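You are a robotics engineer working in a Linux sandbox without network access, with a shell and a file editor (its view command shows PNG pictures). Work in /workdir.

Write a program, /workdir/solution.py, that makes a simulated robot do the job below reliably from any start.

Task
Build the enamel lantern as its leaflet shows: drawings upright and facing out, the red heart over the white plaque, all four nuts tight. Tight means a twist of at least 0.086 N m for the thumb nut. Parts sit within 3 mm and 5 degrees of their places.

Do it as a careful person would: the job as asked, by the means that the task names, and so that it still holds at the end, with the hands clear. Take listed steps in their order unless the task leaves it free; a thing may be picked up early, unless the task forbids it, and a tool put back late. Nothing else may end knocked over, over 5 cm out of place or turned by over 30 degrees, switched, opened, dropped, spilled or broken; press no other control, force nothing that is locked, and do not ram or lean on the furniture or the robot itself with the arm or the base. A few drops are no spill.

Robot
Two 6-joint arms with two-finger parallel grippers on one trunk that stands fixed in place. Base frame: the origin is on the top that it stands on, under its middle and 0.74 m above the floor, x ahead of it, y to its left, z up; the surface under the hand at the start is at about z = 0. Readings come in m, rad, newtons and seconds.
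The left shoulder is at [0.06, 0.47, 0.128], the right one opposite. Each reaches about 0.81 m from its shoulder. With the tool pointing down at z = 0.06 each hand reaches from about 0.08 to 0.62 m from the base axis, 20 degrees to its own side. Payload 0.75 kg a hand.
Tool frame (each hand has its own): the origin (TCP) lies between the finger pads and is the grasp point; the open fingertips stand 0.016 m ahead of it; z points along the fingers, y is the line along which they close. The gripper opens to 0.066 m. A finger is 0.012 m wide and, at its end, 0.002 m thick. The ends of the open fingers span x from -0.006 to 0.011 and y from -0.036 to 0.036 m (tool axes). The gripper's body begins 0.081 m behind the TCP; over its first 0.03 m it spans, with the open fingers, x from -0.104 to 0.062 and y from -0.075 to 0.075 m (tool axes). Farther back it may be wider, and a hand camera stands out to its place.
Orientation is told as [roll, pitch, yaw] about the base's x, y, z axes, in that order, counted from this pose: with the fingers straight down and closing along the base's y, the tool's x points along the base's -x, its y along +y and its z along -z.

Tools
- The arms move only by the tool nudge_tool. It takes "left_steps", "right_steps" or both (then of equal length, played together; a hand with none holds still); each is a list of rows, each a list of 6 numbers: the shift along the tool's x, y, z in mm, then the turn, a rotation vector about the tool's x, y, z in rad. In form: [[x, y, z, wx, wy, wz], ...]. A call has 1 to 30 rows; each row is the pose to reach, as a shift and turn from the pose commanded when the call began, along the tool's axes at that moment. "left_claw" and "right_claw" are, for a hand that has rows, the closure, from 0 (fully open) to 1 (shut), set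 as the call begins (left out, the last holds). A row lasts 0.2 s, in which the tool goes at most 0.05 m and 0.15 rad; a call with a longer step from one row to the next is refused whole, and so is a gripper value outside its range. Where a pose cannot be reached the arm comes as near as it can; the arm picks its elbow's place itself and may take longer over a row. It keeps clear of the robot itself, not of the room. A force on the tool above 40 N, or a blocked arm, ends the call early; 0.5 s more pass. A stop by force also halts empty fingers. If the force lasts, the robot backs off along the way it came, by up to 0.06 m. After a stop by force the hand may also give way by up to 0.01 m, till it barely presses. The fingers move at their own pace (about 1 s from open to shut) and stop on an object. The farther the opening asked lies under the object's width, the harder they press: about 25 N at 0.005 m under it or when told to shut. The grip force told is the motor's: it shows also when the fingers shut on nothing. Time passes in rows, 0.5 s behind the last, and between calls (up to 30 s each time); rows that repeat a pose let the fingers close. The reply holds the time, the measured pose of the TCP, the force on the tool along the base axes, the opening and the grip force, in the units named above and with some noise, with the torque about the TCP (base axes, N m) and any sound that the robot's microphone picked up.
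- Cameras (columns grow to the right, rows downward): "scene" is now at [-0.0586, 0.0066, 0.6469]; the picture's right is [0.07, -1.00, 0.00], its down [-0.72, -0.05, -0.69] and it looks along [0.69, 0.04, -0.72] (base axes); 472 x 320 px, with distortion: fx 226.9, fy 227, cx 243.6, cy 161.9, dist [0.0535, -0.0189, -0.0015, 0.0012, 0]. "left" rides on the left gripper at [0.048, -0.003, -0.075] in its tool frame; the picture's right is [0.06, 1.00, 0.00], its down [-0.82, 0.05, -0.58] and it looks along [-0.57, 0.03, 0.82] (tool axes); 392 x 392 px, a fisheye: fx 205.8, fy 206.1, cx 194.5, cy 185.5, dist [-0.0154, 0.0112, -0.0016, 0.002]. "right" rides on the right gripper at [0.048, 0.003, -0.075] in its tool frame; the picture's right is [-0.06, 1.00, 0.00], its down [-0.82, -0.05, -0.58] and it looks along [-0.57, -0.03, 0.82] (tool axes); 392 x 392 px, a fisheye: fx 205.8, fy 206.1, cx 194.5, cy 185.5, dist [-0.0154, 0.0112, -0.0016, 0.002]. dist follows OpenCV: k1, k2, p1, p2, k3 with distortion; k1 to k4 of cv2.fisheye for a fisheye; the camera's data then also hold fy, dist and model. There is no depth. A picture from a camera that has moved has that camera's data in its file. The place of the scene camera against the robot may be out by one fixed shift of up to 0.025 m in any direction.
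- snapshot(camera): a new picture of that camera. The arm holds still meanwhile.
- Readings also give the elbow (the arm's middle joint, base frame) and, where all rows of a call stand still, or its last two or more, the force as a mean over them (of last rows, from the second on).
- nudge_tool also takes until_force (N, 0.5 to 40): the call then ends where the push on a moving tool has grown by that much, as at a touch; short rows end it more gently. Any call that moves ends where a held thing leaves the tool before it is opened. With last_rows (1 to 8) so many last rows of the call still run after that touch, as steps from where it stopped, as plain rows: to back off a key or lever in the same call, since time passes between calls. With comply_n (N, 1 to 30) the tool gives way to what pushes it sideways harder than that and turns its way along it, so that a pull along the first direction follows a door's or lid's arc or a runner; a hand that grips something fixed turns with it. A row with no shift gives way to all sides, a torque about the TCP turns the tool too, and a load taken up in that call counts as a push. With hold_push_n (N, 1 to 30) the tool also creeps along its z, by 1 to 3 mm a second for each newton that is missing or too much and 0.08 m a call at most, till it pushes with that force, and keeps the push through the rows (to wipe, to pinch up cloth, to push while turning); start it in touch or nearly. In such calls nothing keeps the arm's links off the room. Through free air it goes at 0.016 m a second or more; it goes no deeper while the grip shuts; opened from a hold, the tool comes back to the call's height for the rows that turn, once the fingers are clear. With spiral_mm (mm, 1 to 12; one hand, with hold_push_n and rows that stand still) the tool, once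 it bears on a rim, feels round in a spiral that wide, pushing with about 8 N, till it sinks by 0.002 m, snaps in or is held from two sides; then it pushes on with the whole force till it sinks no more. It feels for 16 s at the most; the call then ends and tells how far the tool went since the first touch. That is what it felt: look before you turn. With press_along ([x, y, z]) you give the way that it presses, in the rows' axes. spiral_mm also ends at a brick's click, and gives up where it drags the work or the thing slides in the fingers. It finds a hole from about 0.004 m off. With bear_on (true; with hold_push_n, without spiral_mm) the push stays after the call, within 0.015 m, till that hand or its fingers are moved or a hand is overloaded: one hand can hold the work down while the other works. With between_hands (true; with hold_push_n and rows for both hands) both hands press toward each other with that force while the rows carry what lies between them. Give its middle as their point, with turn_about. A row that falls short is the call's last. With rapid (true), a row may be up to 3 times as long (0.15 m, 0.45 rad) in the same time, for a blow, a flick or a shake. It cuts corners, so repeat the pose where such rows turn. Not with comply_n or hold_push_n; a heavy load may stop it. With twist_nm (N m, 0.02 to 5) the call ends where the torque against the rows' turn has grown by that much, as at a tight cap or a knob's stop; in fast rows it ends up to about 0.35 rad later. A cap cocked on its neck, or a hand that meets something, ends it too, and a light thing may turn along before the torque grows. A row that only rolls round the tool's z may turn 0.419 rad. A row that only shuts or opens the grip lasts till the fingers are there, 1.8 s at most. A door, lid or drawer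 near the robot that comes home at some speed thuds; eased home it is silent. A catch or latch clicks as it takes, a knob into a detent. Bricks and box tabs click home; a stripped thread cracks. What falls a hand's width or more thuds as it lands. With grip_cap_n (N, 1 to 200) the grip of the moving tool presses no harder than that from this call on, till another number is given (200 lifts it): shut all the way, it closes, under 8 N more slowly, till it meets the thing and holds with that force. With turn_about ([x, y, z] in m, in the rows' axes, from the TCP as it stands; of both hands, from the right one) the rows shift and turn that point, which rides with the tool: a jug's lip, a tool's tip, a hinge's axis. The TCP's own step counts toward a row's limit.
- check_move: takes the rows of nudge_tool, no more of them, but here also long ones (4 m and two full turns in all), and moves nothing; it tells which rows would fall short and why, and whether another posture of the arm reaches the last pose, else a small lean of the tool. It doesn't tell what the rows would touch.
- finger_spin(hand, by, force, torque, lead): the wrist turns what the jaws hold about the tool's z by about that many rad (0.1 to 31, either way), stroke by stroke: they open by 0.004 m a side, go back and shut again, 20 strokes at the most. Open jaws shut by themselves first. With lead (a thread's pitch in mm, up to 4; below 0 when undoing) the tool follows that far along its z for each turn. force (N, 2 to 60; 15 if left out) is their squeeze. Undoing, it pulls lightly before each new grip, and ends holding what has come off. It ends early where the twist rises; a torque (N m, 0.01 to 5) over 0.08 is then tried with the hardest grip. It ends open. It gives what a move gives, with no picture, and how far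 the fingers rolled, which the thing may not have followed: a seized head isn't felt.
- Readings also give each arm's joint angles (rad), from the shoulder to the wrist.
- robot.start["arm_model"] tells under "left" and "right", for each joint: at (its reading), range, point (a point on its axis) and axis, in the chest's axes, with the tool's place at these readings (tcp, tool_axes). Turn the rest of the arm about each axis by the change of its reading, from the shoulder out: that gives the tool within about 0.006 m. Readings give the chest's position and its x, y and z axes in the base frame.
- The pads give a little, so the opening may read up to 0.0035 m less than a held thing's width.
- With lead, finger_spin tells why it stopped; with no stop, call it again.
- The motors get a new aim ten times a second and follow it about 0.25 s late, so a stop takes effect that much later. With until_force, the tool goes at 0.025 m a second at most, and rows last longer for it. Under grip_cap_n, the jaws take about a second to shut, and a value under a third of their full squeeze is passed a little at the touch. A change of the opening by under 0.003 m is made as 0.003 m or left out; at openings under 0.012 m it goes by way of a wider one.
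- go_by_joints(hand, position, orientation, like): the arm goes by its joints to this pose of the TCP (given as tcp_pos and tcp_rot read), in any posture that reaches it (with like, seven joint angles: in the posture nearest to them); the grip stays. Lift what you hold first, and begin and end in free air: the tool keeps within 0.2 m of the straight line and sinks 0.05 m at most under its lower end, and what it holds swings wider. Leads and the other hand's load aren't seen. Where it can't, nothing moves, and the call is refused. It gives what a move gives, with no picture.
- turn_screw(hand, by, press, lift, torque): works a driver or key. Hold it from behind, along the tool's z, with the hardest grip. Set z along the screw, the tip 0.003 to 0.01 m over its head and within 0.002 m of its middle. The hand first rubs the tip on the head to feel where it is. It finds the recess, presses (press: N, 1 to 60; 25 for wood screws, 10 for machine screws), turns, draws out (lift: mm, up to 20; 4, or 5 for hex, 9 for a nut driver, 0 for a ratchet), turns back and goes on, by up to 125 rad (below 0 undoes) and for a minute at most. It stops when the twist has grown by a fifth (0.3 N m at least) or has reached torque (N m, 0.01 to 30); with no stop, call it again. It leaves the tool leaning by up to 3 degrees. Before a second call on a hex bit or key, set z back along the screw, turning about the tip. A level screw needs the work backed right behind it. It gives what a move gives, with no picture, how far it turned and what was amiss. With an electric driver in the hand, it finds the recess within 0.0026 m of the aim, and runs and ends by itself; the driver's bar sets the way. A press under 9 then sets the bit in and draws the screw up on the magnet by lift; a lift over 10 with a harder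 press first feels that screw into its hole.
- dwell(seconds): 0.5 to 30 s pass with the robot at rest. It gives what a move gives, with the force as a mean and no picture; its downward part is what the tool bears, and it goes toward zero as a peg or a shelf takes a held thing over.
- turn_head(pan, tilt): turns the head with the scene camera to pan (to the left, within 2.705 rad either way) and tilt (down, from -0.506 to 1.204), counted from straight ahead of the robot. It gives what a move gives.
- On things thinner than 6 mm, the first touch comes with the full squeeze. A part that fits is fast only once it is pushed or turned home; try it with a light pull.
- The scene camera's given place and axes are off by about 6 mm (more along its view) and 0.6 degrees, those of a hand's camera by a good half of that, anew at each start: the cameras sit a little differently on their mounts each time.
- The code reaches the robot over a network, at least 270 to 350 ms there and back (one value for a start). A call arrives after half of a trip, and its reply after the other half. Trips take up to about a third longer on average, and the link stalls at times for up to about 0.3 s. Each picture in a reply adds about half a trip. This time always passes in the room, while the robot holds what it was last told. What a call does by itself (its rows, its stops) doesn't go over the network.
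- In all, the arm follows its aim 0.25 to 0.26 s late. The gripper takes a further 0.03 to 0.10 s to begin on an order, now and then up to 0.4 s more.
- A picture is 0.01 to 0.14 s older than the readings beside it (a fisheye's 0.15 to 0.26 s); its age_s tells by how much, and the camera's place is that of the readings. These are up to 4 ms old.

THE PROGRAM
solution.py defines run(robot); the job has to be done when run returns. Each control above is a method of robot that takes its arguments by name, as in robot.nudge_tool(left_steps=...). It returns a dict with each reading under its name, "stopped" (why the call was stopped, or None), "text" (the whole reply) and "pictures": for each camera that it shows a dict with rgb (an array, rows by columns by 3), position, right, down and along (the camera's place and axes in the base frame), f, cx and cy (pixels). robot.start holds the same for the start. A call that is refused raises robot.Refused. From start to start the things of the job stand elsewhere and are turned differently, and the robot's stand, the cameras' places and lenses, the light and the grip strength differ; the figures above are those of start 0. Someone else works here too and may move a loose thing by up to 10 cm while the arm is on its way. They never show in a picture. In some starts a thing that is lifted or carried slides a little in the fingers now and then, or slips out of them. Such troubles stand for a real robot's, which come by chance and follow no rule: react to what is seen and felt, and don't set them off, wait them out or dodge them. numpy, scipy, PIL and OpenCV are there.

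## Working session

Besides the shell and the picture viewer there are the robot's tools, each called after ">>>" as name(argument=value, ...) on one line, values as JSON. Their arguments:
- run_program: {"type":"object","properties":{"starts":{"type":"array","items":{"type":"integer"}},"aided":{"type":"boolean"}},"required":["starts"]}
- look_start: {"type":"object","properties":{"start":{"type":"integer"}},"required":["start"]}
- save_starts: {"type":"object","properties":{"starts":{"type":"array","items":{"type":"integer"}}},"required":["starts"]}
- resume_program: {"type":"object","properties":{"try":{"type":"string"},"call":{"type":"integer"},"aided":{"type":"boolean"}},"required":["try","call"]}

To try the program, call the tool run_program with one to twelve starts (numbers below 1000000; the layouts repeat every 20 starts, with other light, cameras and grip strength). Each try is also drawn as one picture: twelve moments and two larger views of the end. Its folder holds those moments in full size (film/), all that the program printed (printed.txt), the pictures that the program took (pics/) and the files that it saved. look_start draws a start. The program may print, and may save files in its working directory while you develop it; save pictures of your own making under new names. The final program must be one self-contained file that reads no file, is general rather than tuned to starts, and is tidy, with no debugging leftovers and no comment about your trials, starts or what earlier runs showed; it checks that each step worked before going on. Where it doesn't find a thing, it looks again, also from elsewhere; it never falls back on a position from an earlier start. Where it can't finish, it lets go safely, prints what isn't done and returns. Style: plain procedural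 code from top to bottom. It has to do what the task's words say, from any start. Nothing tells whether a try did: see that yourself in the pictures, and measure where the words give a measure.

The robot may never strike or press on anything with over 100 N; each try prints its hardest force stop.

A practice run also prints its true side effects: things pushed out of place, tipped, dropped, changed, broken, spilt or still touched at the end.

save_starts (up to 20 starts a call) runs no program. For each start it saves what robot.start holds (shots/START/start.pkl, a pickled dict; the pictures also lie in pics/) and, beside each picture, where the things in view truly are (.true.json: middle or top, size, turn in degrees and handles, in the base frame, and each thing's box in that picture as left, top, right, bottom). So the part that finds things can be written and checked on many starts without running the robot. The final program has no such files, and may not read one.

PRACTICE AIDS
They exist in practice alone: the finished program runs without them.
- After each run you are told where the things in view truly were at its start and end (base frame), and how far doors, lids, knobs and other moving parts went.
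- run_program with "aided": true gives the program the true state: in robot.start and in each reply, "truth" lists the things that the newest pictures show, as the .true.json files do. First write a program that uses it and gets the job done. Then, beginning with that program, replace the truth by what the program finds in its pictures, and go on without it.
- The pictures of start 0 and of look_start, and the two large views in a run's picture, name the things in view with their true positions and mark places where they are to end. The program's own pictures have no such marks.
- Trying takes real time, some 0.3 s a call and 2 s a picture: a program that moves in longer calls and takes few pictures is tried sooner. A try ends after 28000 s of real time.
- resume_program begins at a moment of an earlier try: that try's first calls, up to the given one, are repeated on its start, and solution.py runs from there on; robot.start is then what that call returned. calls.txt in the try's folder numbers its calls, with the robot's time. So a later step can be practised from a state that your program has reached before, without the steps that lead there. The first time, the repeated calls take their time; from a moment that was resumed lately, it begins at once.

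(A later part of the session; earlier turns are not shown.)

```bash
cd /workdir && cat dev/src/g_handling.py
```

```text
# ---------------------------------------------------------------- taking a part

STILL = [0.05, 0.05, 0, 0, 0, 0.5]
MOVED = [4, 4, 0, 0, 0, 50]
SHOVED = [10, 10, 0, 0, 0, 70]
TIPPED = [4, 4, 2, 70, 70, 50]
LIFTED = [0.5, 0.5, 2.5, 15, 15, 10]
CREEP = [0.1, 0.02, 0.1, 0.7, 3, 0.7]
SLIP = [2, 0.05, 2, 2, 80, 2]
SLIDE = [2, 0.05, 2, 2, 10, 2]


def grip_on(name, turn, lean):
    """The tool's pose in the part's frame. On a frame that lies askew the fingertips stay above its underside."""
    return upright(0, 0, 0.006 * askew(name), turn) @ tool_pose(*np.array(GRIPS[kind(name)]["at"]) * MM, 0, lean) @ pose(-PADS)


def jaws_for(name):
    return min((GRIPS[kind(name)]["width"] + (22 if name in ENAMELS else 16)) * MM, OPEN)


def effort(hand, name, tool, height):
    """What it costs to have the tool at this pose and to come down to it from that height: infinite if it cannot be."""
    out = tool[:2, 3] - ARMS[hand]["points"][0, :2]
    top = joints_for(hand, pose((*0.005 * unit(out), height)) @ tool)
    if top is None or joints_for(hand, tool, top) is None:
        return np.inf
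    poses = {other: M for other, M in all_poses().items() if other not in (name, "cradle")}
    room = min(clearance(carry(raised(tool, h), hand_points(jaws_for(name))), poses) for h in (0, 0.015, 0.03))
    strain = 0.15 * abs(top[5]) + 0.3 * abs(top[3]) + max(0.7 - top[2], 0) + 4 * max(norm(out) - 0.5, 0)
    return np.inf if room < 0.0015 else strain + 150 * max(0.008 - room, 0)


def approach_height(name, seat):
    return max(GRIPS[kind(name)]["mouth"] + 20, ROD_TOP + 12 - seat[2, 3] / MM) * MM


def plan(name, start, goal, height, more_leans=()):
    """The best hand and grip for taking a part from one pose to another, and by what angle to turn the second for them; or None."""
    rules, best, least = GRIPS[kind(name)], None, np.inf
    turns = np.array([-0.5, 0.5]) * np.pi if name in ENAMELS else np.arange(rules["turns"]) * 2 * np.pi / rules["turns"]
    for hand in HANDS:
        for rank, lean in enumerate(rules["leans"] + more_leans):
            if least < 0.5 * rank:
                continue
            take = np.array([effort(hand, name, start @ grip_on(name, turn, lean), 0.045) for turn in turns])
            if np.isinf(take.min()):
                continue
            give = np.array([effort(hand, name, goal @ grip_on(name, turn, lean), height) for turn in turns])
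            a, b = [(take + give).argmin()] * 2 if name in ENAMELS else (take.argmin(), give.argmin())
            if take[a] + give[b] + 0.5 * rank < least:
                least = take[a] + give[b] + 0.5 * rank
                best = hand, grip_on(name, turns[a], lean), upright(0, 0, 0, turns[b] - turns[a])
    return best


def look_at(hand, name):
    if follow_up(picture(hand), [name], name, STILL, TIPPED if name == "dome" or askew(name) else MOVED) < FAINT:
        raise RuntimeError("the %s is not where it was" % kind(name))


def come_down(name, hand, grip):
    """Brings the open hand over a part, looking at it on the way.

    A panel is all edge from above, so it is looked at from the front and then from a little beside its plane.
    """
    park(OTHER[hand])
    travel(hand, raised(where(name) @ (pose((-0.015, 0, 0)) @ grip_on(name, 0, 0.15) if name in ENAMELS else grip), 0.045), OPEN)
    look_at(hand, name)
    if name in ENAMELS:
        travel(hand, raised(where(name) @ pose((-0.024, 0, 0)) @ grip, 0.045), OPEN)
        follow_up(picture(hand), [name], name, STILL, MOVED)
    glide(hand, raised(where(name) @ grip, 0.032 if name in ENAMELS else 0.022), **{hand + "_claw": 1 - jaws_for(name) / OPEN})
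    if name not in ENAMELS:
        look_at(hand, name)


def close_on(name, hand, grip):
    rules = GRIPS[kind(name)]
    glide(hand, where(name) @ grip, pace=0.005)
    for _ in range(3):
        miss = difference(where(hand), where(name) @ grip)[:3]
        if miss[2] > 0.007:
            raise RuntimeError("the fingers came down on something beside the " + kind(name))
        if norm(miss) > 0.0016:
            settle(hand, where(name) @ grip)
    set_opening(hand, 0, rules["squeeze"])
    if abs(ARMS[hand]["opening"] / MM - rules["width"] + 1.5) > 3.5:
        raise RuntimeError("the grip on the %s is not right" % kind(name))


def take(name, hand, grip):
    """Grips a part. The pads centre it and square it up; along them it stays as it was."""
    close_on(name, hand, grip)
    held = inverse(where(hand)) @ where(name)
    attach(hand + " grip", hand, pose(PADS), [0.7, 0.2, 0.7, 6, 15, 6])
    attach(name, hand + " grip", pose(-PADS) @ shifted(held, difference(inverse(grip), held) * [0, 1, 0, 1, 0, 1]), np.zeros(6))
    FRAMES[name].update(solids=SHAPES[kind(name)], hand=hand)
    ARMS[hand].update(held=name, grip=grip)


def see_held(pic, hand):
    """Measures where a part now sits in the fingers. Returns how well it was seen.

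    A panel or the frame seen edge on, and the cup against the dark base, show too little for telling that they have slid.
    """
    name, own = ARMS[hand]["held"], pic["lens"] == hand + " lens"
    if name in ENAMELS if own else name == "frame":
        measure(pic, name, least=CLEAR if own else DIM)
        return 0.0
    dark = name == "cup" and norm(where(name)[:2, 3] - where("base")[:2, 3]) < 0.06
    return follow_up(pic, [name], hand + " grip", CREEP, CREEP if dark else SLIDE if name in NUTS else SLIP)


def pick(name, hand, grip):
    come_down(name, hand, grip)
    take(name, hand, grip)
    FRAMES[name].update(taken=where(name), turned=0.0)
    rise(hand, 0.045, 0.006)
    if name not in ENAMELS:
        see_held(picture(hand), hand)


def bring(hand, goal):
    """The tool's pose that has the held part at the goal."""
    return goal @ inverse(where(ARMS[hand]["held"])) @ where(hand)


def let_go(hand, parent, local, spread):
    """Opens the fingers on a part that now rests on its parent, and lifts the hand off it."""
    name = ARMS[hand]["held"]
    set_opening(hand, min(jaws_for(name), ARMS[hand]["opening"] + 0.012))
    attach(name, parent, local, spread)
    ARMS[hand]["held"] = None
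    rise(hand, 0.025, 0.006)


def set_down(hand, spot):
    """Stands the held part on the board or the table."""
    travel(hand, bring(hand, raised(spot, 0.04)))
    see_held(picture(hand), hand)
    glide(hand, bring(hand, raised(spot, 0.012)))
    settle(hand, bring(hand, raised(spot, 0.012)))
    glide(hand, bring(hand, raised(spot, -0.002)), pace=0.003, learn=False)
    let_go(hand, None, where(ARMS[hand]["held"]), [1, 1, 1, 0, 0, 10])


# ---------------------------------------------------------------- fitting a part

LEAN_BACK = 0.26
WIND, FIRST_TURN, LEAST_TURNING = 2.7, 0.6, 30
RUNNING_TWIST, PROOF_TWIST, LEAST_PROOF = 0.06, 0.14, 0.105


def seat_of(name):
    """Where a part belongs. A panel's seat follows the two posts whose grooves take it, the dome's the frame."""
    M = where("base") @ SEATS[name]
    if name == "dome":
        M[:2, 3] = where("frame")[:2, 3]
    if name not in ENAMELS:
        return M
    shifts = []
    for end in carry(M, [(0, -0.034, 0.07), (0, 0.034, 0.07)]):
        post = min(POSTS, key=lambda post: norm(where(post)[:2, 3] - end[:2]))
        shifts.append((carry(where(post) @ inverse(seat_of(post)), end) - end) @ M[:3, :3])
    return M @ upright(*np.mean(shifts, 0)[:2], 0, (shifts[0][0] - shifts[1][0]) / 0.068)


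def off_seat(name):
    return difference(where(name), seat_of(name))


def gap_to(trees, hand, q):
    """How far an arm stays from the other one, whose hand and middle line the trees hold."""
    return min(tree.query(points)[0].min() - 0.04 * (i + j) for i, tree in enumerate(trees) for j, points in enumerate(arm_points(hand, q, OPEN)))


def viewpoint(hand):
    """The best pose from which the other hand sees the held part from the side and that it reaches clear of this hand; or None.

    The upper arm may lean back only a little, or it would swing out past the table's side.
    """
    name, other = ARMS[hand]["held"], OTHER[hand]
    mouth = raised(seat_of(name), GRIPS[kind(name)]["mouth"] * MM)
    low = bring(hand, raised(mouth, -0.012))
    ways = [ARMS[hand]["q"]] + [reach(hand, low @ upright(0, 0, 0, turn), ARMS[hand]["q"]) for turn in {0, FIRST_TURN * (name in NUTS)}]
    trees = [cKDTree(np.vstack(points)) for points in zip(*[arm_points(hand, q, 0.03) for q in ways])]
    poses, found = all_poses(), []
    for yaw, lean, far in product(np.arange(-2.1, 0.1, 0.26) * ARMS[other]["side"], (0.75, 0.95), (0.16, 0.18, 0.2, 0.23, 0.26)):
        M = tool_pose(0, 0, 0, yaw, lean)
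        M[:3, 3] = mouth[:3, 3] - carry(M @ FRAMES[other + " mount"]["local"], (0, -0.15 * far, far))
        q = joints_for(other, M)
        if q is None or q[1] < -LEAN_BACK or gap_to(trees, other, q) < 0.035:
            continue
        points, middle = arm_points(other, q, OPEN)
        if clearance(points, poses) > 0.02 and clearance(middle, poses) > 0.06:
            best_way = where(hand)[:2, 1 if name in ENAMELS else 0]
            askew = np.arccos(abs(best_way @ [np.cos(yaw), np.sin(yaw)])) * (name in (*ENAMELS, *NUTS))
            found.append((max(askew, 0.3) ** 2 + 8 * far + 0.2 * abs(q[3]) + RANDOM.uniform(0, 0.2) * STATE["attempt"], q, M))
    for _, q, M in sorted(found, key=lambda item: item[0]):
        if all(gap_to(trees, other, passing) > 0.02 for passing in np.linspace(ARMS[other]["q"], q, 20)):
            return M
    return None


def watch(hand):
    view = viewpoint(hand)
    if view is not None:
        ARMS[OTHER[hand]]["watching"] = True
        travel(OTHER[hand], view, OPEN)


def see_lantern(pic, much=MOVED):
    """Measures the lantern so far. Returns how well it was seen."""
    tops = [name for name in ["frame", *NUTS] if fitted(name)] or [name for name in POSTS if fitted(name)]
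    return follow_up(pic, ["base", *tops], "base", STILL, much, DIM if tops else CLEAR)


def sight(hand):
    """Measures the lantern so far and the held part in new pictures. Tells whether both were seen.

    The frame hides the lantern from the hand that holds it.
    """
    name, lantern, part = ARMS[hand]["held"], 0.0, 0.0
    for camera in [OTHER[hand]] * ARMS[OTHER[hand]].get("watching", False) + [hand]:
        pic = picture(camera)
        if (name, camera) != ("frame", hand):
            lantern = max(lantern, see_lantern(pic))
        part = max(part, see_held(pic, hand))
    if part < FAINT and ARMS[hand]["opening"] < 0.00015:
        lose(hand)
    hidden = name == "frame" and not ARMS[OTHER[hand]].get("watching")
    return (hidden or lantern > DIM) and part > (MURKY if name == "cup" else FAINT)


def line_up(hand, height):
    """Holds the part at this height, looking and correcting until a dip would take it into its seat. Tells whether it got so far."""
    name = ARMS[hand]["held"]
    rules = GRIPS[kind(name)]
    for tries in range(12):
        if not sight(hand):
            return False
        slant = dip_way(hand, name)[0] * [1, 1, 0, 0, 0, 0] * (height - rules["mouth"] * MM)
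        goal = shifted(raised(seat_of(name), height), -slant)
        miss = difference(goal, where(name))
        log("line_up", name, miss * 1000, "sd", np.sqrt(np.diag(relative(name, "base") @ STATE["cov"] @ relative(name, "base").T)) * 1000)
        aside = norm(miss[:2]) + abs(miss[5]) * SHAPES[kind(name)][0]["half"][1] * (kind(name) not in ROUND)
        if max(aside / (0.6 * rules["play"] * MM), abs(miss[2]) / 0.0025, norm(miss[3:5]) / 0.02) < 1 + 0.2 * tries and miss[2] < 0.0025:
            return True
        settle(hand, bring(hand, goal))
    return False


def gone_in(hand):
    """Looks at a part that was dipped. Tells whether it has sunk into its seat."""
    name = ARMS[hand]["held"]
    rules = GRIPS[kind(name)]
    seen = sight(hand)
    log("seen", seen, off_seat(name)[2] * 1000 - rules["mouth"], off_seat(name) * 1000, [name])
    return seen and off_seat(name)[2] < (rules["mouth"] - rules["sinks"]) * MM


def caught(hand):
    """Gives a nut that was dipped part of a turn and a light pull. Tells whether the thread held; if not, the turn is undone."""
    name = ARMS[hand]["held"]
    roll(hand, FIRST_TURN)
    low = where(hand)[2, 3]
    dip(hand, name, -0.009)
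    risen, memory = where(hand)[2, 3] - low, remember()
    fade("base", 1, LIFTED)
    holds = risen < 0.0035 or sight(hand) and off_seat(name)[2] < (GRIPS["nut"]["mouth"] + 1.2) * MM
    log("seen", holds, off_seat(name)[2] * 1000 - 7, off_seat(name) * 1000, [name], difference(where("base"), STATE["board"]) * 1000)
    recall(memory)
    if holds:
        attach(name, "base", SEATS[name] @ pose((0, 0, 0.005)), [0.2, 0.2, 1, 0, 0, 0])
        ARMS[hand]["held"] = None
        dip(hand, name, max(risen, 0) + 0.003)
    else:
        roll(hand, -FIRST_TURN - 0.15)
    return holds


def enter(hand):
    """Lines the held part up over its seat and dips it, again and again until it is seen to have gone in."""
    name = ARMS[hand]["held"]
    rules, high = GRIPS[kind(name)], approach_height(name, SEATS[name])
    mouth, sinks = rules["mouth"] * MM, rules["sinks"] * MM
    travel(hand, bring(hand, raised(seat_of(name), high)))
    if name in (*ENAMELS, "frame", *NUTS, "dome"):
        watch(hand)
    for _ in range(5):
        if sight(hand):
            glide(hand, bring(hand, raised(seat_of(name), mouth + 0.014)), pace=0.004)
            if line_up(hand, mouth + 0.0035):
                dip(hand, name, off_seat(name)[2] - mouth + sinks + 0.0047)
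                log("dipped", (off_seat(name)[2] - mouth) * 1000)
                if caught(hand) if name in NUTS else gone_in(hand):
                    return park(OTHER[hand])
                log("NOT IN")
        rise(hand, high - RANDOM.uniform(0, 0.006) - off_seat(name)[2], 0.01)
    raise RuntimeError("the %s would not enter its seat" % kind(name))


def seated(hand, name):
    """Looks at a part that was let go of. Tells whether it is down in its seat, as far as the hand's camera shows that."""
    pic, spread = picture(hand), [0.5, 0.5, 0.1, 3, 3, 30 if name in POSTS else 5]
    attach(name, "base", SEATS[name], spread)
    see_lantern(pic)
    score = follow_up(pic, [name], name, np.zeros(6), [1, 1, 0, 0, 0, 0] if name in ("cup", *ENAMELS) else [1, 1, 3, 30, 30, 30])
    miss = off_seat(name)
    log("placed", miss * 1000, score)
    if score > CLEAR and (miss[2] > 0.003 or norm(miss[3:5]) > 0.08 or name == "cup" and norm(miss[:2]) > 0.0022):
        return False
    attach(name, "base", SEATS[name], spread)
    measure(pic, name)
    return True


def lower(hand, name):
    """Takes a part that has entered its seat all the way down. If it hangs, it is rocked and tried again."""
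    if not ARMS[hand]["held"]:
        take(name, hand, ARMS[hand]["grip"])
    for tries in range(4):
        while off_seat(name)[2] > 0.011:
            aim = max(off_seat(name)[2] - 0.025, 0.008)
            glide(hand, bring(hand, raised(seat_of(name), aim)), pace=0.005)
            log("down", off_seat(name) * 1000)
            if off_seat(name)[2] > aim + 0.004:
                break
        height = max(off_seat(name)[2] - 0.013, -0.002)
        for turn in (0.08, -0.08, 0) if tries else (0,):
            glide(hand, bring(hand, raised(seat_of(name), height) @ upright(0, 0, 0, turn * (name in POSTS))), pace=0.002, learn=False)
        log("home", off_seat(name) * 1000)
        if off_seat(name)[2] > (0.004 if name in ENAMELS else 0.008):
            sight(hand)
            continue
        grip = inverse(where(name)) @ where(hand)
        let_go(hand, "base", SEATS[name], np.zeros(6))
        if seated(hand, name):
            return
        take(name, hand, grip)
    raise RuntimeError("the %s would not go down" % kind(name))


def centre_on(hand, name):
    """Sets the open hand upright on a nut's rod, with the fingertips clear of the frame."""
    fade(name, 1, [0, 0, 0.8, 0, 0, 0])
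    for _ in range(4):
        score = see_lantern(picture(hand))
        if score < DIM:
            raise RuntimeError("the lantern is not where it was")
        goal = tool_pose(*carry(seat_of(name), (0, 0, 0.021)), heading(where(hand) @ pose(R=DOWN)))
        miss = difference(goal, where(hand))
        log("centre", miss * 1000, "nut", off_seat(name)[:3] * 1000, score)
        if norm(miss[:2]) < 0.0018 and abs(miss[2]) < 0.0013 and norm(miss[3:]) < 0.025:
            return
        settle(hand, goal)


def screw_down(hand, name):
    """Runs a nut down in strokes of nearly a turn until the twist rises, then tightens it with a new grip and a slow turn.

    Where the pads or the lantern give way before the full twist is reached, a smaller one will do.
    """
    arm, nut, home = ARMS[hand], FRAMES[name], False
    for _ in range(14):
        if arm["opening"] > 0.024:
            roll(hand, (0 if home else -WIND) - roll_angle(hand, arm["q"]))
            centre_on(hand, name)
            set_opening(hand, 0)
        if not 0.015 < arm["opening"] < 0.024:
            raise RuntimeError("the grip on the nut is not right")
        before = roll_angle(hand, arm["q"])
        if home:
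            stopped = roll(hand, 0.65, step=0.03, twist_nm=STATE.get("proof", PROOF_TWIST))
        else:
            stopped = roll(hand, WIND - before, twist_nm=RUNNING_TWIST)
        nut["turned"] += roll_angle(hand, arm["q"]) - before
        rose = "torque" in str(stopped)
        log("stroke", nut["turned"], stopped, STATE["reading"][hand + "_ft_torque"])
        follow(hand, [arm["q"]], learn=False)
        set_opening(hand, OPEN if stopped else jaws_for(name))
        if home and nut["turned"] > LEAST_TURNING:
            if rose:
                return
            STATE["proof"] = LEAST_PROOF
        home = rose
        if stopped:
            centre_on(hand, name)
    raise RuntimeError("the nut would not tighten")
```

```bash
cd /workdir && sed -n '520,705p' runs/040_start124/calls.txt | cut -c1-220
```

```text
520 1256.5 s snapshot
521 1259.4 s nudge_tool
522 1265.6 s nudge_tool
523 1267.3 s nudge_tool
524 1269.4 s nudge_tool
525 1273.2 s nudge_tool
526 1273.6 s snapshot
527 1276.5 s nudge_tool
528 1282.6 s nudge_tool
529 1284.4 s nudge_tool
530 1286.6 s nudge_tool
531 1290.3 s nudge_tool
532 1290.7 s snapshot
533 1293.6 s nudge_tool
534 1294.8 s nudge_tool
535 1296.6 s nudge_tool
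536 1299.2 s nudge_tool
537 1299.6 s snapshot
538 1303.9 s nudge_tool
539 1304.4 s snapshot
540 1307.4 s nudge_tool
541 1307.8 s snapshot
542 1311.3 s nudge_tool
543 1314.2 s nudge_tool
544 1316.0 s nudge_tool
545 1318.5 s nudge_tool
546 1320.4 s nudge_tool
547 1330.0 s nudge_tool
548 1335.2 s nudge_tool
549 1337.1 s nudge_tool
550 1337.5 s snapshot
551 1340.0 s nudge_tool
552 1340.4 s snapshot
553 1343.7 s nudge_tool
554 1346.0 s nudge_tool
555 1350.0 s nudge_tool
556 1350.4 s snapshot
557 1357.8 s nudge_tool
558 1360.1 s nudge_tool
559 1360.5 s snapshot
560 1363.5 s nudge_tool
561 1367.1 s nudge_tool
562 1369.9 s nudge_tool
563 1372.0 s nudge_tool
564 1374.8 s nudge_tool
565 1375.3 s snapshot
566 1378.7 s nudge_tool
567 1385.5 s nudge_tool
568 1387.9 s nudge_tool
569 1393.9 s nudge_tool
570 1396.7 s nudge_tool
571 1397.1 s snapshot
572 1399.9 s nudge_tool
573 1400.3 s snapshot
574 1403.5 s nudge_tool
575 1407.2 s nudge_tool
576 1410.9 s nudge_tool
577 1413.0 s nudge_tool
578 1416.0 s nudge_tool
579 1418.2 s nudge_tool
580 1420.2 s nudge_tool
581 1422.3 s nudge_tool
582 1425.2 s nudge_tool
583 1430.4 s nudge_tool
584 1432.6 s nudge_tool
585 1433.0 s snapshot
586 1443.7 s nudge_tool
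587 1444.1 s snapshot
588 1446.9 s nudge_tool
589 1447.3 s snapshot
590 1450.5 s nudge_tool
591 1452.8 s nudge_tool
592 1456.9 s nudge_tool
593 1457.3 s snapshot
594 1464.1 s nudge_tool
595 1466.2 s nudge_tool
596 1466.7 s snapshot
597 1469.2 s nudge_tool
598 1473.0 s nudge_tool
599 1476.2 s nudge_tool
600 1478.3 s nudge_tool
601 1481.3 s nudge_tool
602 1481.7 s snapshot
603 1484.1 s nudge_tool
604 1487.2 s nudge_tool
605 1492.6 s nudge_tool
606 1494.8 s nudge_tool
607 1497.0 s nudge_tool
608 1498.9 s nudge_tool
609 1499.3 s snapshot
610 1509.8 s nudge_tool
611 1511.2 s nudge_tool
612 1511.7 s snapshot
613 1514.6 s nudge_tool
614 1515.0 s snapshot
615 1518.1 s nudge_tool
616 1520.4 s nudge_tool
617 1524.4 s nudge_tool
618 1524.8 s snapshot
619 1531.9 s nudge_tool
620 1535.0 s nudge_tool
621 1535.5 s snapshot
622 1538.0 s nudge_tool
623 1541.8 s nudge_tool
624 1545.4 s nudge_tool
625 1547.5 s nudge_tool
626 1550.6 s nudge_tool
627 1551.0 s snapshot
628 1554.6 s nudge_tool
629 1561.4 s nudge_tool
630 1563.7 s nudge_tool
631 1569.2 s nudge_tool
632 1572.2 s nudge_tool
633 1572.7 s snapshot
634 1575.1 s nudge_tool
635 1577.0 s nudge_tool
636 1578.9 s nudge_tool
637 1581.5 s nudge_tool
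638 1586.7 s nudge_tool
639 1589.0 s nudge_tool
640 1589.4 s snapshot
641 1591.0 s snapshot
642 1597.2 s nudge_tool
643 1598.9 s nudge_tool
644 1599.3 s snapshot
645 1604.9 s nudge_tool
646 1606.0 s nudge_tool
647 1611.3 s nudge_tool
648 1613.0 s nudge_tool
649 1613.6 s snapshot
650 1619.2 s nudge_tool
651 1620.2 s nudge_tool
652 1625.1 s nudge_tool
653 1625.5 s snapshot
654 1630.0 s nudge_tool
655 1634.9 s nudge_tool
656 1635.3 s snapshot
657 1639.8 s nudge_tool
658 1665.4 s nudge_tool
659 1667.3 s nudge_tool
660 1669.3 s nudge_tool
661 1671.2 s nudge_tool
662 1671.6 s snapshot
663 1680.1 s nudge_tool
664 1683.0 s nudge_tool
665 1683.4 s snapshot
666 1686.4 s nudge_tool
667 1686.9 s snapshot
668 1689.3 s nudge_tool
669 1691.2 s nudge_tool
670 1693.4 s nudge_tool
671 1696.2 s nudge_tool
672 1701.5 s nudge_tool
673 1703.6 s nudge_tool
674 1704.0 s snapshot
675 1705.8 s snapshot
676 1712.1 s nudge_tool
677 1713.8 s nudge_tool
678 1714.2 s snapshot
679 1719.8 s nudge_tool
680 1720.9 s nudge_tool
681 1729.5 s nudge_tool
682 1731.7 s nudge_tool
683 1733.6 s nudge_tool
684 1735.5 s nudge_tool
685 1737.5 s nudge_tool
686 1741.6 s nudge_tool
687 1742.0 s snapshot
688 1743.7 s snapshot
689 1750.0 s nudge_tool
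690 1751.8 s nudge_tool
691 1752.2 s snapshot
692 1757.8 s nudge_tool
693 1759.1 s nudge_tool
694 1764.3 s nudge_tool
695 1766.0 s nudge_tool
696 1766.4 s snapshot
697 1772.0 s nudge_tool
698 1773.1 s nudge_tool
699 1777.8 s nudge_tool
700 1778.3 s snapshot
701 1782.8 s nudge_tool
702 1809.0 s nudge_tool
703 1810.9 s nudge_tool
704 1812.8 s nudge_tool
705 1814.8 s nudge_tool
```

```bash
cd /workdir && cat dev/src/e_arms.py
```

```text
# ---------------------------------------------------------------- moving the arms

JOINTS = [0, 1, 3, 4, 5, 6]
SHOULDER = np.eye(6)[1]
DOWN = np.diag([-1.0, 1, -1])
OPEN = 0.066
FRICTION = np.array([5, 10, 5, 2, 1.5, 3]) * MM
BACK_OFF = np.array([12, -16, -16, -16, 20, 16]) * MM
SLACK = np.array([0.4] * 3 + [1.5] * 3)
ROLL_SLACK = np.array([0, 0, 0, 1.5, 1.5, 0])


def read_pose(reading, hand):
    return pose(reading[hand + "_tcp_pos"], Rotation.from_euler("xyz", reading[hand + "_tcp_rot"]).as_matrix() @ DOWN)


def take_reading(reading):
    STATE["reading"] = reading
    for hand, arm in ARMS.items():
        q = np.array(reading[hand + "_joint angles"])[JOINTS]
        exact = solve(forward, hand, read_pose(reading, hand), q)
        q = q if exact is None or np.abs(exact - q).max() > 0.05 else exact
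        kept = np.exp(-norm(q - arm.get("q", q)) / 0.8 - min(20 * norm(q - arm.get("q", q)), 0.2))
        fade(hand, kept, (SLACK + ROLL_SLACK * abs(q[5])) * np.sqrt(1 - kept ** 2))
        arm.update(q=q, opening=reading[hand + "_opening"])


def set_up(robot):
    start = robot.start
    FRAMES.clear()
    STATE.update(robot=robot, mean=np.zeros(0), cov=np.zeros((0, 0)))
    attach("trunk", None, np.eye(4), np.zeros(6))
    attach("scene mount", None, np.eye(4), [12, 12, 12, 8, 8, 8])
    chest = from_axes(start["chest position"], start["chest axes"])
    for hand, side in zip(HANDS, (1, -1)):
        model = start["arm_model"][hand]
        ARMS[hand] = dict(axes=unit(np.array(model["axis"])[JOINTS]) @ chest[:3, :3].T,
                          points=carry(chest, np.array(model["point"])[JOINTS]), at=np.array(model["at"])[JOINTS],
                          range=np.array(model["range"])[JOINTS], tool=chest @ from_axes(model["tcp"], model["tool_axes"]),
                          slot=reserve([15, 10, 10, 50, 40, 60, 15, 15, 5, 5, 4, 6, 6]), side=side, aim=read_pose(start, hand),
                          lag=np.c_[np.zeros(6), FRICTION], lag_cov=np.eye(2) * (FRICTION / 3)[:, None, None] ** 2, held=None)
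        attach(hand, None, np.eye(4), SLACK)
        axes = [(0.05996 * side, 0.9982, 0), (-0.8167, 0.04912 * side, -0.57494), (-0.57391, 0.03438 * side, 0.8182)]
        attach(hand + " mount", hand, from_axes((0.048, -0.00288 * side, -0.075), axes), [3.5, 3.5, 3.5, 5, 5, 5])
    take_reading(start)


def lose(hand):
    name, ARMS[hand]["held"] = ARMS[hand]["held"], None
    FRAMES[name].update(parent=None, solids=[], fallen=True)
    raise RuntimeError("the %s is no longer in the %s hand" % (kind(name), hand))


def play(hand, aims, **options):
    """Runs the tool through these aims, which are poses as the motors read them. Tells whether nothing stopped it."""
    arm = ARMS[hand]
    rows = [arm["aim"]]
    for M in aims:
        start, step = rows[-1], difference(M, rows[-1])
        n = int(max(norm(step[:3]) / 0.048, norm(step[3:]) / 0.13)) + 1
        rows += [shifted(start, step * k / n) for k in range(1, n + 1)]
    for i in range(1, len(rows), 20):
        steps = [(difference(inverse(arm["aim"]) @ M, np.eye(4)) * [1000, 1000, 1000, 1, 1, 1]).tolist() for M in rows[i:i + 20]]
        reading = STATE["robot"].nudge_tool(**{hand + "_steps": steps}, **options)
        take_reading(reading)
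        arm["aim"] = rows[i:i + 20][-1]
        stopped = reading["stopped"] or any("out of reach" in key for key in reading)
        for halted in HANDS if "blocked" in str(stopped) else [hand] if stopped else []:
            ARMS[halted]["aim"] = read_pose(reading, halted)
        if arm["held"] and ("left the tool" in str(stopped) or arm["opening"] / MM < GRIPS[kind(arm["held"])]["width"] - 8):
            lose(hand)
        if stopped:
            return False
    return True


def follow(hand, path, learn=True, rest=True, **options):
    """Takes the joints along a path. Each is aimed past it by its sag and its friction, which are learnt in free air.

    With rest, the aim goes back to the middle of the friction band at the end, so that the joints do not creep on.
    """
    arm = ARMS[hand]
    start, path = arm["q"], np.array(path)
    ways = np.clip(np.diff(np.vstack([start, path]), axis=0) / 2e-4, -1, 1)
    aims = list(path + arm["lag"][:, 0] + arm["lag"][:, 1] * ways)
    aims += [aims[-1], aims[-1], path[-1] + arm["lag"][:, 0]] if rest else []
    done = play(hand, [forward(hand, q)[0] for q in aims], **options)
    moved = min(norm(path[-1] - start), 0.6) + 0.01
    arm["lag_cov"] += np.diag([0.015 ** 2, 0.001 ** 2]) * moved ** 1.5
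    for j in np.flatnonzero(np.abs(ways[-1]) == 1) if done and learn and rest else ():
        shared = arm["lag_cov"][j] @ [1, ways[-1, j]]
        gain = shared / (shared @ [1, ways[-1, j]] + 0.0025 ** 2)
        arm["lag"][j] += gain * np.clip(path[-1, j] - arm["q"][j], -0.025, 0.025)
        arm["lag_cov"][j] -= np.outer(gain, shared)
    return done


def joints_for(hand, goal, near=None):
    """Joint angles that truly bring the tool to the goal, or None where they would come too near their limits."""
    arm = ARMS[hand]
    if near is None:
        out = goal[:2, 3] - 0.2 * goal[:2, 2] - arm["points"][0, :2]
        bearing = np.arctan2(out[1], out[0])
        near = np.array([-arm["side"] * bearing, 0.3, 1.2, 0, 1.4, arm["side"] * wrapped(heading(goal @ pose(R=DOWN)) - bearing)])
    error = STATE["mean"][FRAMES[hand]["slot"]]
    q = solve(true_forward, hand, goal @ inverse(pose(error[:3], rot(error[3:]))), near)
    low, high = arm["range"].T + [[0.1, 0.1, 0.37, 0.1, 2.0, 0.08], [-0.08] * 6]
    return q if q is not None and (low < q).all() and (q < high).all() else None


def reach(hand, goal, near=None):
    q = joints_for(hand, goal, near)
    if q is None:
        raise RuntimeError("the %s hand cannot reach %s" % (hand, goal[:3, 3].round(3)))
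    return q


def glide(hand, goal, pace=0.008, **options):
    """Moves the tool along a straight line, at most this far in a row and more slowly at both ends."""
    start, path = where(hand), [ARMS[hand]["q"]]
    step = difference(goal, start)
    n = int(1.5 * max(norm(step[:3]) / pace, norm(step[3:]) / 0.1)) + 1
    for t in ease(np.arange(1, n + 1) / n):
        path.append(reach(hand, shifted(start, step * t), path[-1]))
    return follow(hand, path[1:], **options)


def settle(hand, goal):
    """Backs every joint off, which lifts the tool, and eases it in at the goal: joints that stick cannot make small steps."""
    q = reach(hand, goal, ARMS[hand]["q"])
    follow(hand, [q + BACK_OFF * share for share in (0.7, 1, 0.8, 0.6, 0.45, 0.3, 0.2, 0.12, 0.06, 0.02, 0)])


def dip_way(hand, name):
    """How a held part moves, for each metre down, and how far the shoulder turns for that."""
    way = at_point(forward(hand, ARMS[hand]["q"])[1], where(name)[:3, 3])[:, 1]
    return -way / way[2], -1 / way[2]


def dip(hand, name, depth):
    """Lowers a held part by the shoulder alone, so that the other joints stay stuck where they are."""
    turn = SHOULDER * dip_way(hand, name)[1] * depth
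    follow(hand, [ARMS[hand]["q"] + turn * t for t in np.linspace(0, 1, int(abs(depth) / 0.002) + 2)[1:]], learn=False)


def roll(hand, angle, step=0.4, **options):
    """Turns the tool about its own axis. Returns why it was stopped, if it was."""
    arm, n = ARMS[hand], int(abs(angle) / step) + 1
    rows = [[0, 0, 0, 0, 0, float(angle * k / n)] for k in range(1, n + 1)]
    reading = STATE["robot"].nudge_tool(**{hand + "_steps": rows}, **options)
    take_reading(reading)
    arm["aim"] = read_pose(reading, hand) if reading["stopped"] else arm["aim"] @ upright(0, 0, 0, angle)
    return reading["stopped"]


def roll_angle(hand, q):
    """The last joint's angle, counted in the sense that tightens a nut."""
    M, J = forward(hand, q)
    return q[5] * np.sign(J[3:, 5] @ M[:3, 2])


def set_opening(hand, opening, squeeze=200):
    closure = float(np.clip(1 - opening / OPEN, 0, 1))
    play(hand, [ARMS[hand]["aim"]] * 5, grip_cap_n=squeeze, **{hand + "_claw": closure})


def hand_points(opening):
    """Points on the hand's fingers, camera and body, in the tool's axes."""
    fingers = np.array([a + (b - a) * t for piece in np.array(FINGER_PIECES) for i, a in enumerate(piece) for b in piece[:i]
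                        for t in np.linspace(0, 1, int(norm(b - a) / 8) + 2)]) + [0, opening / MM / 2, 0]
    rail, back, camera = np.mgrid[-38:33:7, -75:76:7.5, -111:-80:30], np.mgrid[-104:-38:7, -28:29:7, -111:-85:25], np.mgrid[35:66:6, -18:19:6, -68:-67]
    return np.vstack([fingers, fingers * [1, -1, 1]] + [grid.reshape(3, -1).T for grid in (rail, back, camera)]) * MM


def arm_points(hand, q, opening):
    """Points on the hand, and on the middle line of the wrist and the forearm."""
    M, J = forward(hand, q)
    elbow, wrist = [np.linalg.lstsq(np.vstack([np.cross(np.eye(3), J[3:, j]).T for j in pair]), J[:3, pair].T.ravel(), rcond=None)[0]
                    for pair in ([2, 3], [4, 5])]
    return carry(M, hand_points(opening)), np.vstack([np.linspace(carry(M, (0, 0, -0.11)), wrist, 8), np.linspace(wrist, elbow, 16)])


def clearance(points, poses):
    """The least distance from these points to the table and to the parts at these poses."""
    least = points[:, 2].min()
    for name, M in poses.items():
        near = carry(inverse(M), points[norm(points[:, :2] - M[:2, 3]) < 0.13])
        least = min([least] + [distance(solid, near).min() for solid in FRAMES[name]["solids"] if len(near)])
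    return least


def moving_points(hand, opening):
    """Points on the hand and on the underside of what it holds, in the tool's axes."""
    points, name = [hand_points(opening)], ARMS[hand]["held"]
    for solid in FRAMES[name]["solids"] if name else ():
        grid = solid["middle"] + solid["half"] * np.mgrid[-1:1:9j, -1:1:9j, -1:0].reshape(3, -1).T
        points.append(carry(inverse(where(hand)) @ where(name), np.vstack([solid["edges"][:, :3], grid[distance(solid, grid) < 0.001]])))
    return np.vstack(points)


def travel(hand, goal, opening=None, **options):
    """Swings the arm to the goal, lifted by the shoulder where the hand or what it holds needs the room."""
    arm = ARMS[hand]
    start, end = arm["q"], reach(hand, goal)
    poses = {name: M for name, M in all_poses().items() if name != arm["held"]}
    points = moving_points(hand, max(arm["opening"], opening or 0))
    ends = [(M[:3, 3], 0.8 * clearance(carry(M, points), poses)) for M in (where(hand), goal)]
    n = int(1.5 * np.abs((end - start) * [0.5, 0.5, 0.4, 0.35, 0.35, 0.33]).max() / 0.045) + 2
    rows, between = np.arange(-12, n + 13), np.arange(1, 4 * n) / 4
    path, need = [start + np.outer(ease(t / n), end - start) for t in (rows, between)], np.zeros(len(between))
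    for i, q in enumerate(path[1]):
        room = min([0.028] + [gap + 0.3 * norm(true_forward(hand, q)[0][:3, 3] - place) for place, gap in ends])
        while need[i] < 0.55 and clearance(carry(true_forward(hand, q - need[i] * SHOULDER)[0], points), poses) < room:
            need[i] += 0.02
    lift = np.maximum(need - 0.05 * np.maximum(np.abs(between - rows[:, None]) - 1, 0), 0).max(1)
    keep = np.r_[lift[:13] > 0, np.ones(n, bool), lift[n + 12:-1] > 0]
    if opening:
        options[hand + "_claw"] = 1 - opening / OPEN
    if not follow(hand, (path[0] - lift[:, None] * SHOULDER)[keep], **options):
        raise RuntimeError("the %s arm was stopped on its way" % hand)


def rise(hand, height, pace=0.008):
    """Lifts the tool straight up, or by the shoulder alone where the arm is too stretched for that."""
    if all(joints_for(hand, raised(where(hand), h), ARMS[hand]["q"]) is not None for h in (0, height)):
        glide(hand, raised(where(hand), height), pace)
    else:
        dip(hand, hand, -height)


def tool_pose(x, y, z, yaw=0.0, lean=0.0):
    """The tool pointing down and turned by yaw; with lean, its camera's side is the lower one."""
    return pose((x, y, z), rot((0, 0, yaw)) @ rot((0, -lean, 0)) @ DOWN)


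def park(hand):
    x, y, _ = ARMS[hand]["points"][0]
    ARMS[hand]["watching"] = False
    if norm(where(hand)[:2, 3] - [x + 0.29, y]) > 0.03:
        travel(hand, tool_pose(x + 0.29, y, 0.26), rest=False)
```

```bash
cd /workdir && ls runs/040_start124/pics | grep png | sed -n '1,400p' | tr '\n' ' ' | cut -c1-6000; echo; cat dev/src/b_kit.py
```

```text
000_left.png 000_right.png 000_scene.png 004_left.png 006_left.png 010_right.png 013_right.png 014_scene.png 018_left.png 021_left.png 025_left.png 032_right.png 035_right.png 039_right.png 045_right.png 048_right.png 055_right.png 057_right.png 061_right.png 064_right.png 066_right.png 069_right.png 071_right.png 074_right.png 079_right.png 086_left.png 089_left.png 094_left.png 096_left.png 100_left.png 102_left.png 105_left.png 107_left.png 109_left.png 112_left.png 114_left.png 118_left.png 123_left.png 126_left.png 130_left.png 134_left.png 136_left.png 138_left.png 140_left.png 143_left.png 145_left.png 147_left.png 149_left.png 152_left.png 161_left.png 164_left.png 166_left.png 171_left.png 173_left.png 175_left.png 178_left.png 180_left.png 188_left.png 191_left.png 193_left.png 198_left.png 200_left.png 202_left.png 204_left.png 207_left.png 209_left.png 213_left.png 221_left.png 224_left.png 226_left.png 233_left.png 235_left.png 237_left.png 239_left.png 242_left.png 249_left.png 256_right.png 259_right.png 269_left.png 270_right.png 272_left.png 273_right.png 275_left.png 276_right.png 279_left.png 280_right.png 282_left.png 283_right.png 293_right.png 298_right.png 301_right.png 311_left.png 312_right.png 314_left.png 315_right.png 317_left.png 318_right.png 321_left.png 322_right.png 324_left.png 325_right.png 327_left.png 328_right.png 330_left.png 331_right.png 333_left.png 334_right.png 336_left.png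 337_right.png 340_left.png 341_right.png 350_right.png 355_right.png 358_right.png 368_left.png 369_right.png 371_left.png 372_right.png 374_left.png 375_right.png 377_left.png 378_right.png 380_left.png 381_right.png 391_right.png 394_right.png 397_right.png 408_left.png 409_right.png 411_left.png 412_right.png 414_left.png 415_right.png 417_left.png 418_right.png 420_left.png 421_right.png 423_left.png 424_right.png 427_left.png 428_right.png 430_left.png 431_right.png 433_left.png 434_right.png 436_left.png 437_right.png 439_left.png 440_right.png 442_left.png 443_right.png 445_left.png 446_right.png 448_left.png 449_right.png 459_right.png 462_right.png 464_right.png 469_right.png 474_left.png 475_right.png 477_left.png 478_right.png 480_left.png 481_right.png 483_left.png 484_right.png 486_left.png 487_right.png 489_left.png 490_right.png 492_left.png 493_right.png 499_right.png 503_right.png 505_right.png 509_right.png 514_left.png 515_right.png 517_left.png 518_right.png 520_left.png 521_right.png 523_left.png 524_right.png 526_left.png 527_right.png 530_left.png 531_right.png 533_left.png 534_right.png 536_left.png 537_right.png 548_right.png 550_right.png 557_right.png 563_right.png 565_right.png 571_right.png 577_right.png 584_right.png 590_right.png 595_right.png 597_right.png 599_right.png 609_left.png 611_left.png 615_left.png 618_left.png 624_left.png 630_right.png 632_right.png 645_scene.png 647_left.png 649_left.png 653_left.png 656_left.png 662_left.png 669_scene.png 672_left.png 674_left.png 678_left.png 681_left.png 687_left.png 693_right.png 701_scene.png 702_scene.png 705_left.png 710_right.png 714_left.png 717_right.png 723_scene.png 726_right.png 728_right.png 735_scene.png 736_scene.png 739_left.png 748_scene.png 749_scene.png 752_left.png 757_right.png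 761_left.png 

# ---------------------------------------------------------------- the kit and the hand

# Colours of an upright face and of a top face.
TABLE = np.array([[125.0, 90, 55], [185, 155, 115]])
WALNUT = np.array([[65.0, 42, 31], [105, 76, 68]])
SHADE = np.array([[25.0, 14, 8], [45, 28, 20]])
WAX = np.array([[165.0, 142, 112], [240, 238, 235]])
BRASS = np.array([[140.0, 100, 20]] * 2)
COPPER = np.array([[135.0, 65, 35]] * 2)
ENAMELS = dict(red=[125.0, 38, 22], yellow=[140.0, 110, 25], blue=[70.0, 85, 120], green=[60.0, 100, 45])

POSTS = ["post %d" % i for i in range(1, 5)]
NUTS = ["nut %d" % i for i in range(1, 5)]
PARTS = ["base", "frame", "dome", "light", "cup", "red", "blue", "green", "yellow", *POSTS, *NUTS]
ROUND = ("cup", "light", "nut", "dome")

PITCH = 41
CORNERS = [(PITCH, -PITCH), (-PITCH, -PITCH), (PITCH, PITCH), (-PITCH, PITCH)]
PLATE_TOP, POCKET_FLOOR, RECESS_FLOOR, ROD_TOP = 20, 14, 16.5, 104
POST_TOP = POCKET_FLOOR + 75
FRAME_TOP = POST_TOP + 8


def panel(name, hidden):
    """A panel above the height that is hidden. On the red one the copper strip hardly shows."""
    bands = [(hidden, 69, ENAMELS[name])] if name == "red" else [(hidden, 54, ENAMELS[name]), (54, 69, COPPER[0])]
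    return ([block(0, 0, 0.7, 34.6, z0, z1, np.array([colour] * 2), step=2) for z0, z1, colour in bands]
            + [block(0, y, 0.7, 0.02, hidden, 69, COPPER, step=99) for y in (-34.62, 34.62)])


SHAPES = dict(
    base=[block(0, 0, 58, 58, 6, PLATE_TOP, WALNUT,
                [block(x, y, 9.9, 9.9, POCKET_FLOOR, PLATE_TOP, 0.9 * WALNUT) for x, y in CORNERS]
                + [drum(0, 0, 23, RECESS_FLOOR, PLATE_TOP, 0.9 * WALNUT, step=3)])]
    + [block(-58, 0, 0.5, 17, 8.5, 17.5, WAX)] + [drum(x, y, 2, POCKET_FLOOR, ROD_TOP, BRASS, step=4) for x, y in CORNERS],
    cup=[drum(0, 0, 21.5, 0, 10, BRASS)],
    light=[drum(0, 0, 19, 0, 18, WAX)],
    post=[block(0, 0, 9, 9, 0, 75, WALNUT, [drum(0, 0, 2.65, 0, 75, 0.5 * SHADE)]
                + [block(7.4 * x, 7.4 * y, 1.3 + 0.3 * abs(x), 1.3 + 0.3 * abs(y), 0, 75, SHADE, step=6)
                   for x, y in ((1, 0), (-1, 0), (0, 1), (0, -1))], step=2)],
    frame=[block(0, 0, 55, 55, 2, 8, WALNUT, [drum(0, 0, 29.75, 2, 8, 0.8 * WALNUT, step=3)]
                 + [drum(x, y, 3, 2, 8, SHADE) for x, y in CORNERS])],
    nut=[drum(0, 0, 10, 0.7, 12.8, BRASS, step=1.5), drum(0, 0, 10, 12.8, 16.5, BRASS, step=1.5, cap=True)],
    dome=[drum(0, 0, 33, 6, 8, COPPER), drum(0, 0, 33, 8, 20.5, COPPER, cap=True), drum(0, 0, 3, 20, 26, BRASS),
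          drum(0, 0, 8, 26, 36, BRASS, step=1.5)],
    stand=[block(0, 0, 30, 115, -14, 0, TABLE)],
    rack=[block(0, 0, 48, 95, -4, 13, TABLE)],
    cradle=[block(0, 0, 50, 50, -9, 0, TABLE)],
    trunk=[drum(0, 0, 50, 0, 50, SHADE), drum(0, 0, 35, 50, 300, SHADE)],
    **{name: panel(name, 0) for name in ENAMELS})
RACKED = {name: panel(name, 20) for name in ENAMELS}

# For finding a part: its usual height over the table; the height and radius of the patch that it makes in a picture;
# how that patch differs from its surroundings in brightness, redness and yellowness.
LOOKS = dict(base=(5.5, 20, 55, (-0.35, 0.07, -0.05)), frame=(15, 8, 55, (-0.27, 0.1, -0.03)),
             post=(20, 38, 13, (-0.5, 0.07, 0.06)), cup=(6, 5, 21, (-0.34, 0.08, 0.4)),
             light=(6, 15, 19, (0.57, -0.14, -0.19)), nut=(5, 9, 11, (-0.11, 0.01, 0.2)),
             dome=(4, 12, 31, (-0.43, 0.25, 0.16)), red=(10, 44, 13, (-0.59, 0.37, 0.05)),
             blue=(10, 37, 10, (-0.33, -0.24, -0.29)), green=(10, 37, 10, (-0.13, -0.31, 0.04)),
             yellow=(10, 37, 10, (-0.01, -0.07, 0.24)))

# Edges of one finger that show against the room, and points that enclose it (tool axes, y from the pad outward).
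FINGER_EDGES = [((0.7, 0, 15.9), (7.1, 0, 15.65)), ((-22.2, 5.75, -42.3), (-2.6, 0.35, 12.5)),
                ((9.2, 3.4, 11.9), (17.9, 22.7, -31.8))]
FINGER_PIECES = [[(-1.4, 0, 16), (9.3, 0, 16), (9, 2, 16), (-1.4, 2, 16), (-28, 7, -53), (-22, 8, -78), (20, 5.5, -40),
                  (21, 27, -42), (-28, 28, -53)],
                 [(20, 5.5, -39), (27.5, 5.5, -44), (27.5, 6.5, -53), (21, 8, -78), (20, 29, -39), (28, 29, -44),
                  (28, 29, -53), (21, 34, -78), (-22, 8, -78)]]

# How a part is held: where the pads go on it, its width, the squeeze, the tool's leans (the best first) and the part's
# symmetry; then how far above its seat it begins to engage, how far it must sink to be in, and its play there.
GRIPS = dict(
    base=dict(at=(0, 40.5, 21), width=35, squeeze=200),
    cup=dict(at=(0, 0, 10.5), width=43, squeeze=9, leans=(0, 0.15, 0.3, -0.15), turns=24, mouth=3.5, sinks=0.5, play=1.0),
    light=dict(at=(0, 0, 15), width=38, squeeze=7, leans=(0, 0.15, 0.3, -0.15), turns=24, mouth=9, sinks=2.3, play=0.9),
    post=dict(at=(0, 0, 58), width=18, squeeze=200, leans=(0.45, 0.6, 0.3, 0), turns=4, mouth=ROD_TOP - POCKET_FLOOR, sinks=2.3, play=0.9),
    frame=dict(at=(0, 42.5, 0), width=25, squeeze=200, leans=(0, 0.2, 0.35), turns=4, mouth=ROD_TOP - POST_TOP, sinks=2.3, play=0.8),
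    nut=dict(at=(-1.5, 0, 8.5), width=20, squeeze=200, leans=(0,), turns=24, mouth=ROD_TOP - FRAME_TOP, sinks=0.6, play=0.9),
    dome=dict(at=(0, 0, 31), width=16, squeeze=200, leans=(0, 0.2, 0.4), turns=24, mouth=6, sinks=2.3, play=1.0),
    **{name: dict(at=(0, 0, 51), width=2, squeeze=200, leans=(0.4, 0.2, 0, -0.2, -0.4), turns=1, mouth=70, sinks=2.3, play=0.9)
       for name in ENAMELS})
PADS = np.array([1.5, 0, 11]) * MM
```

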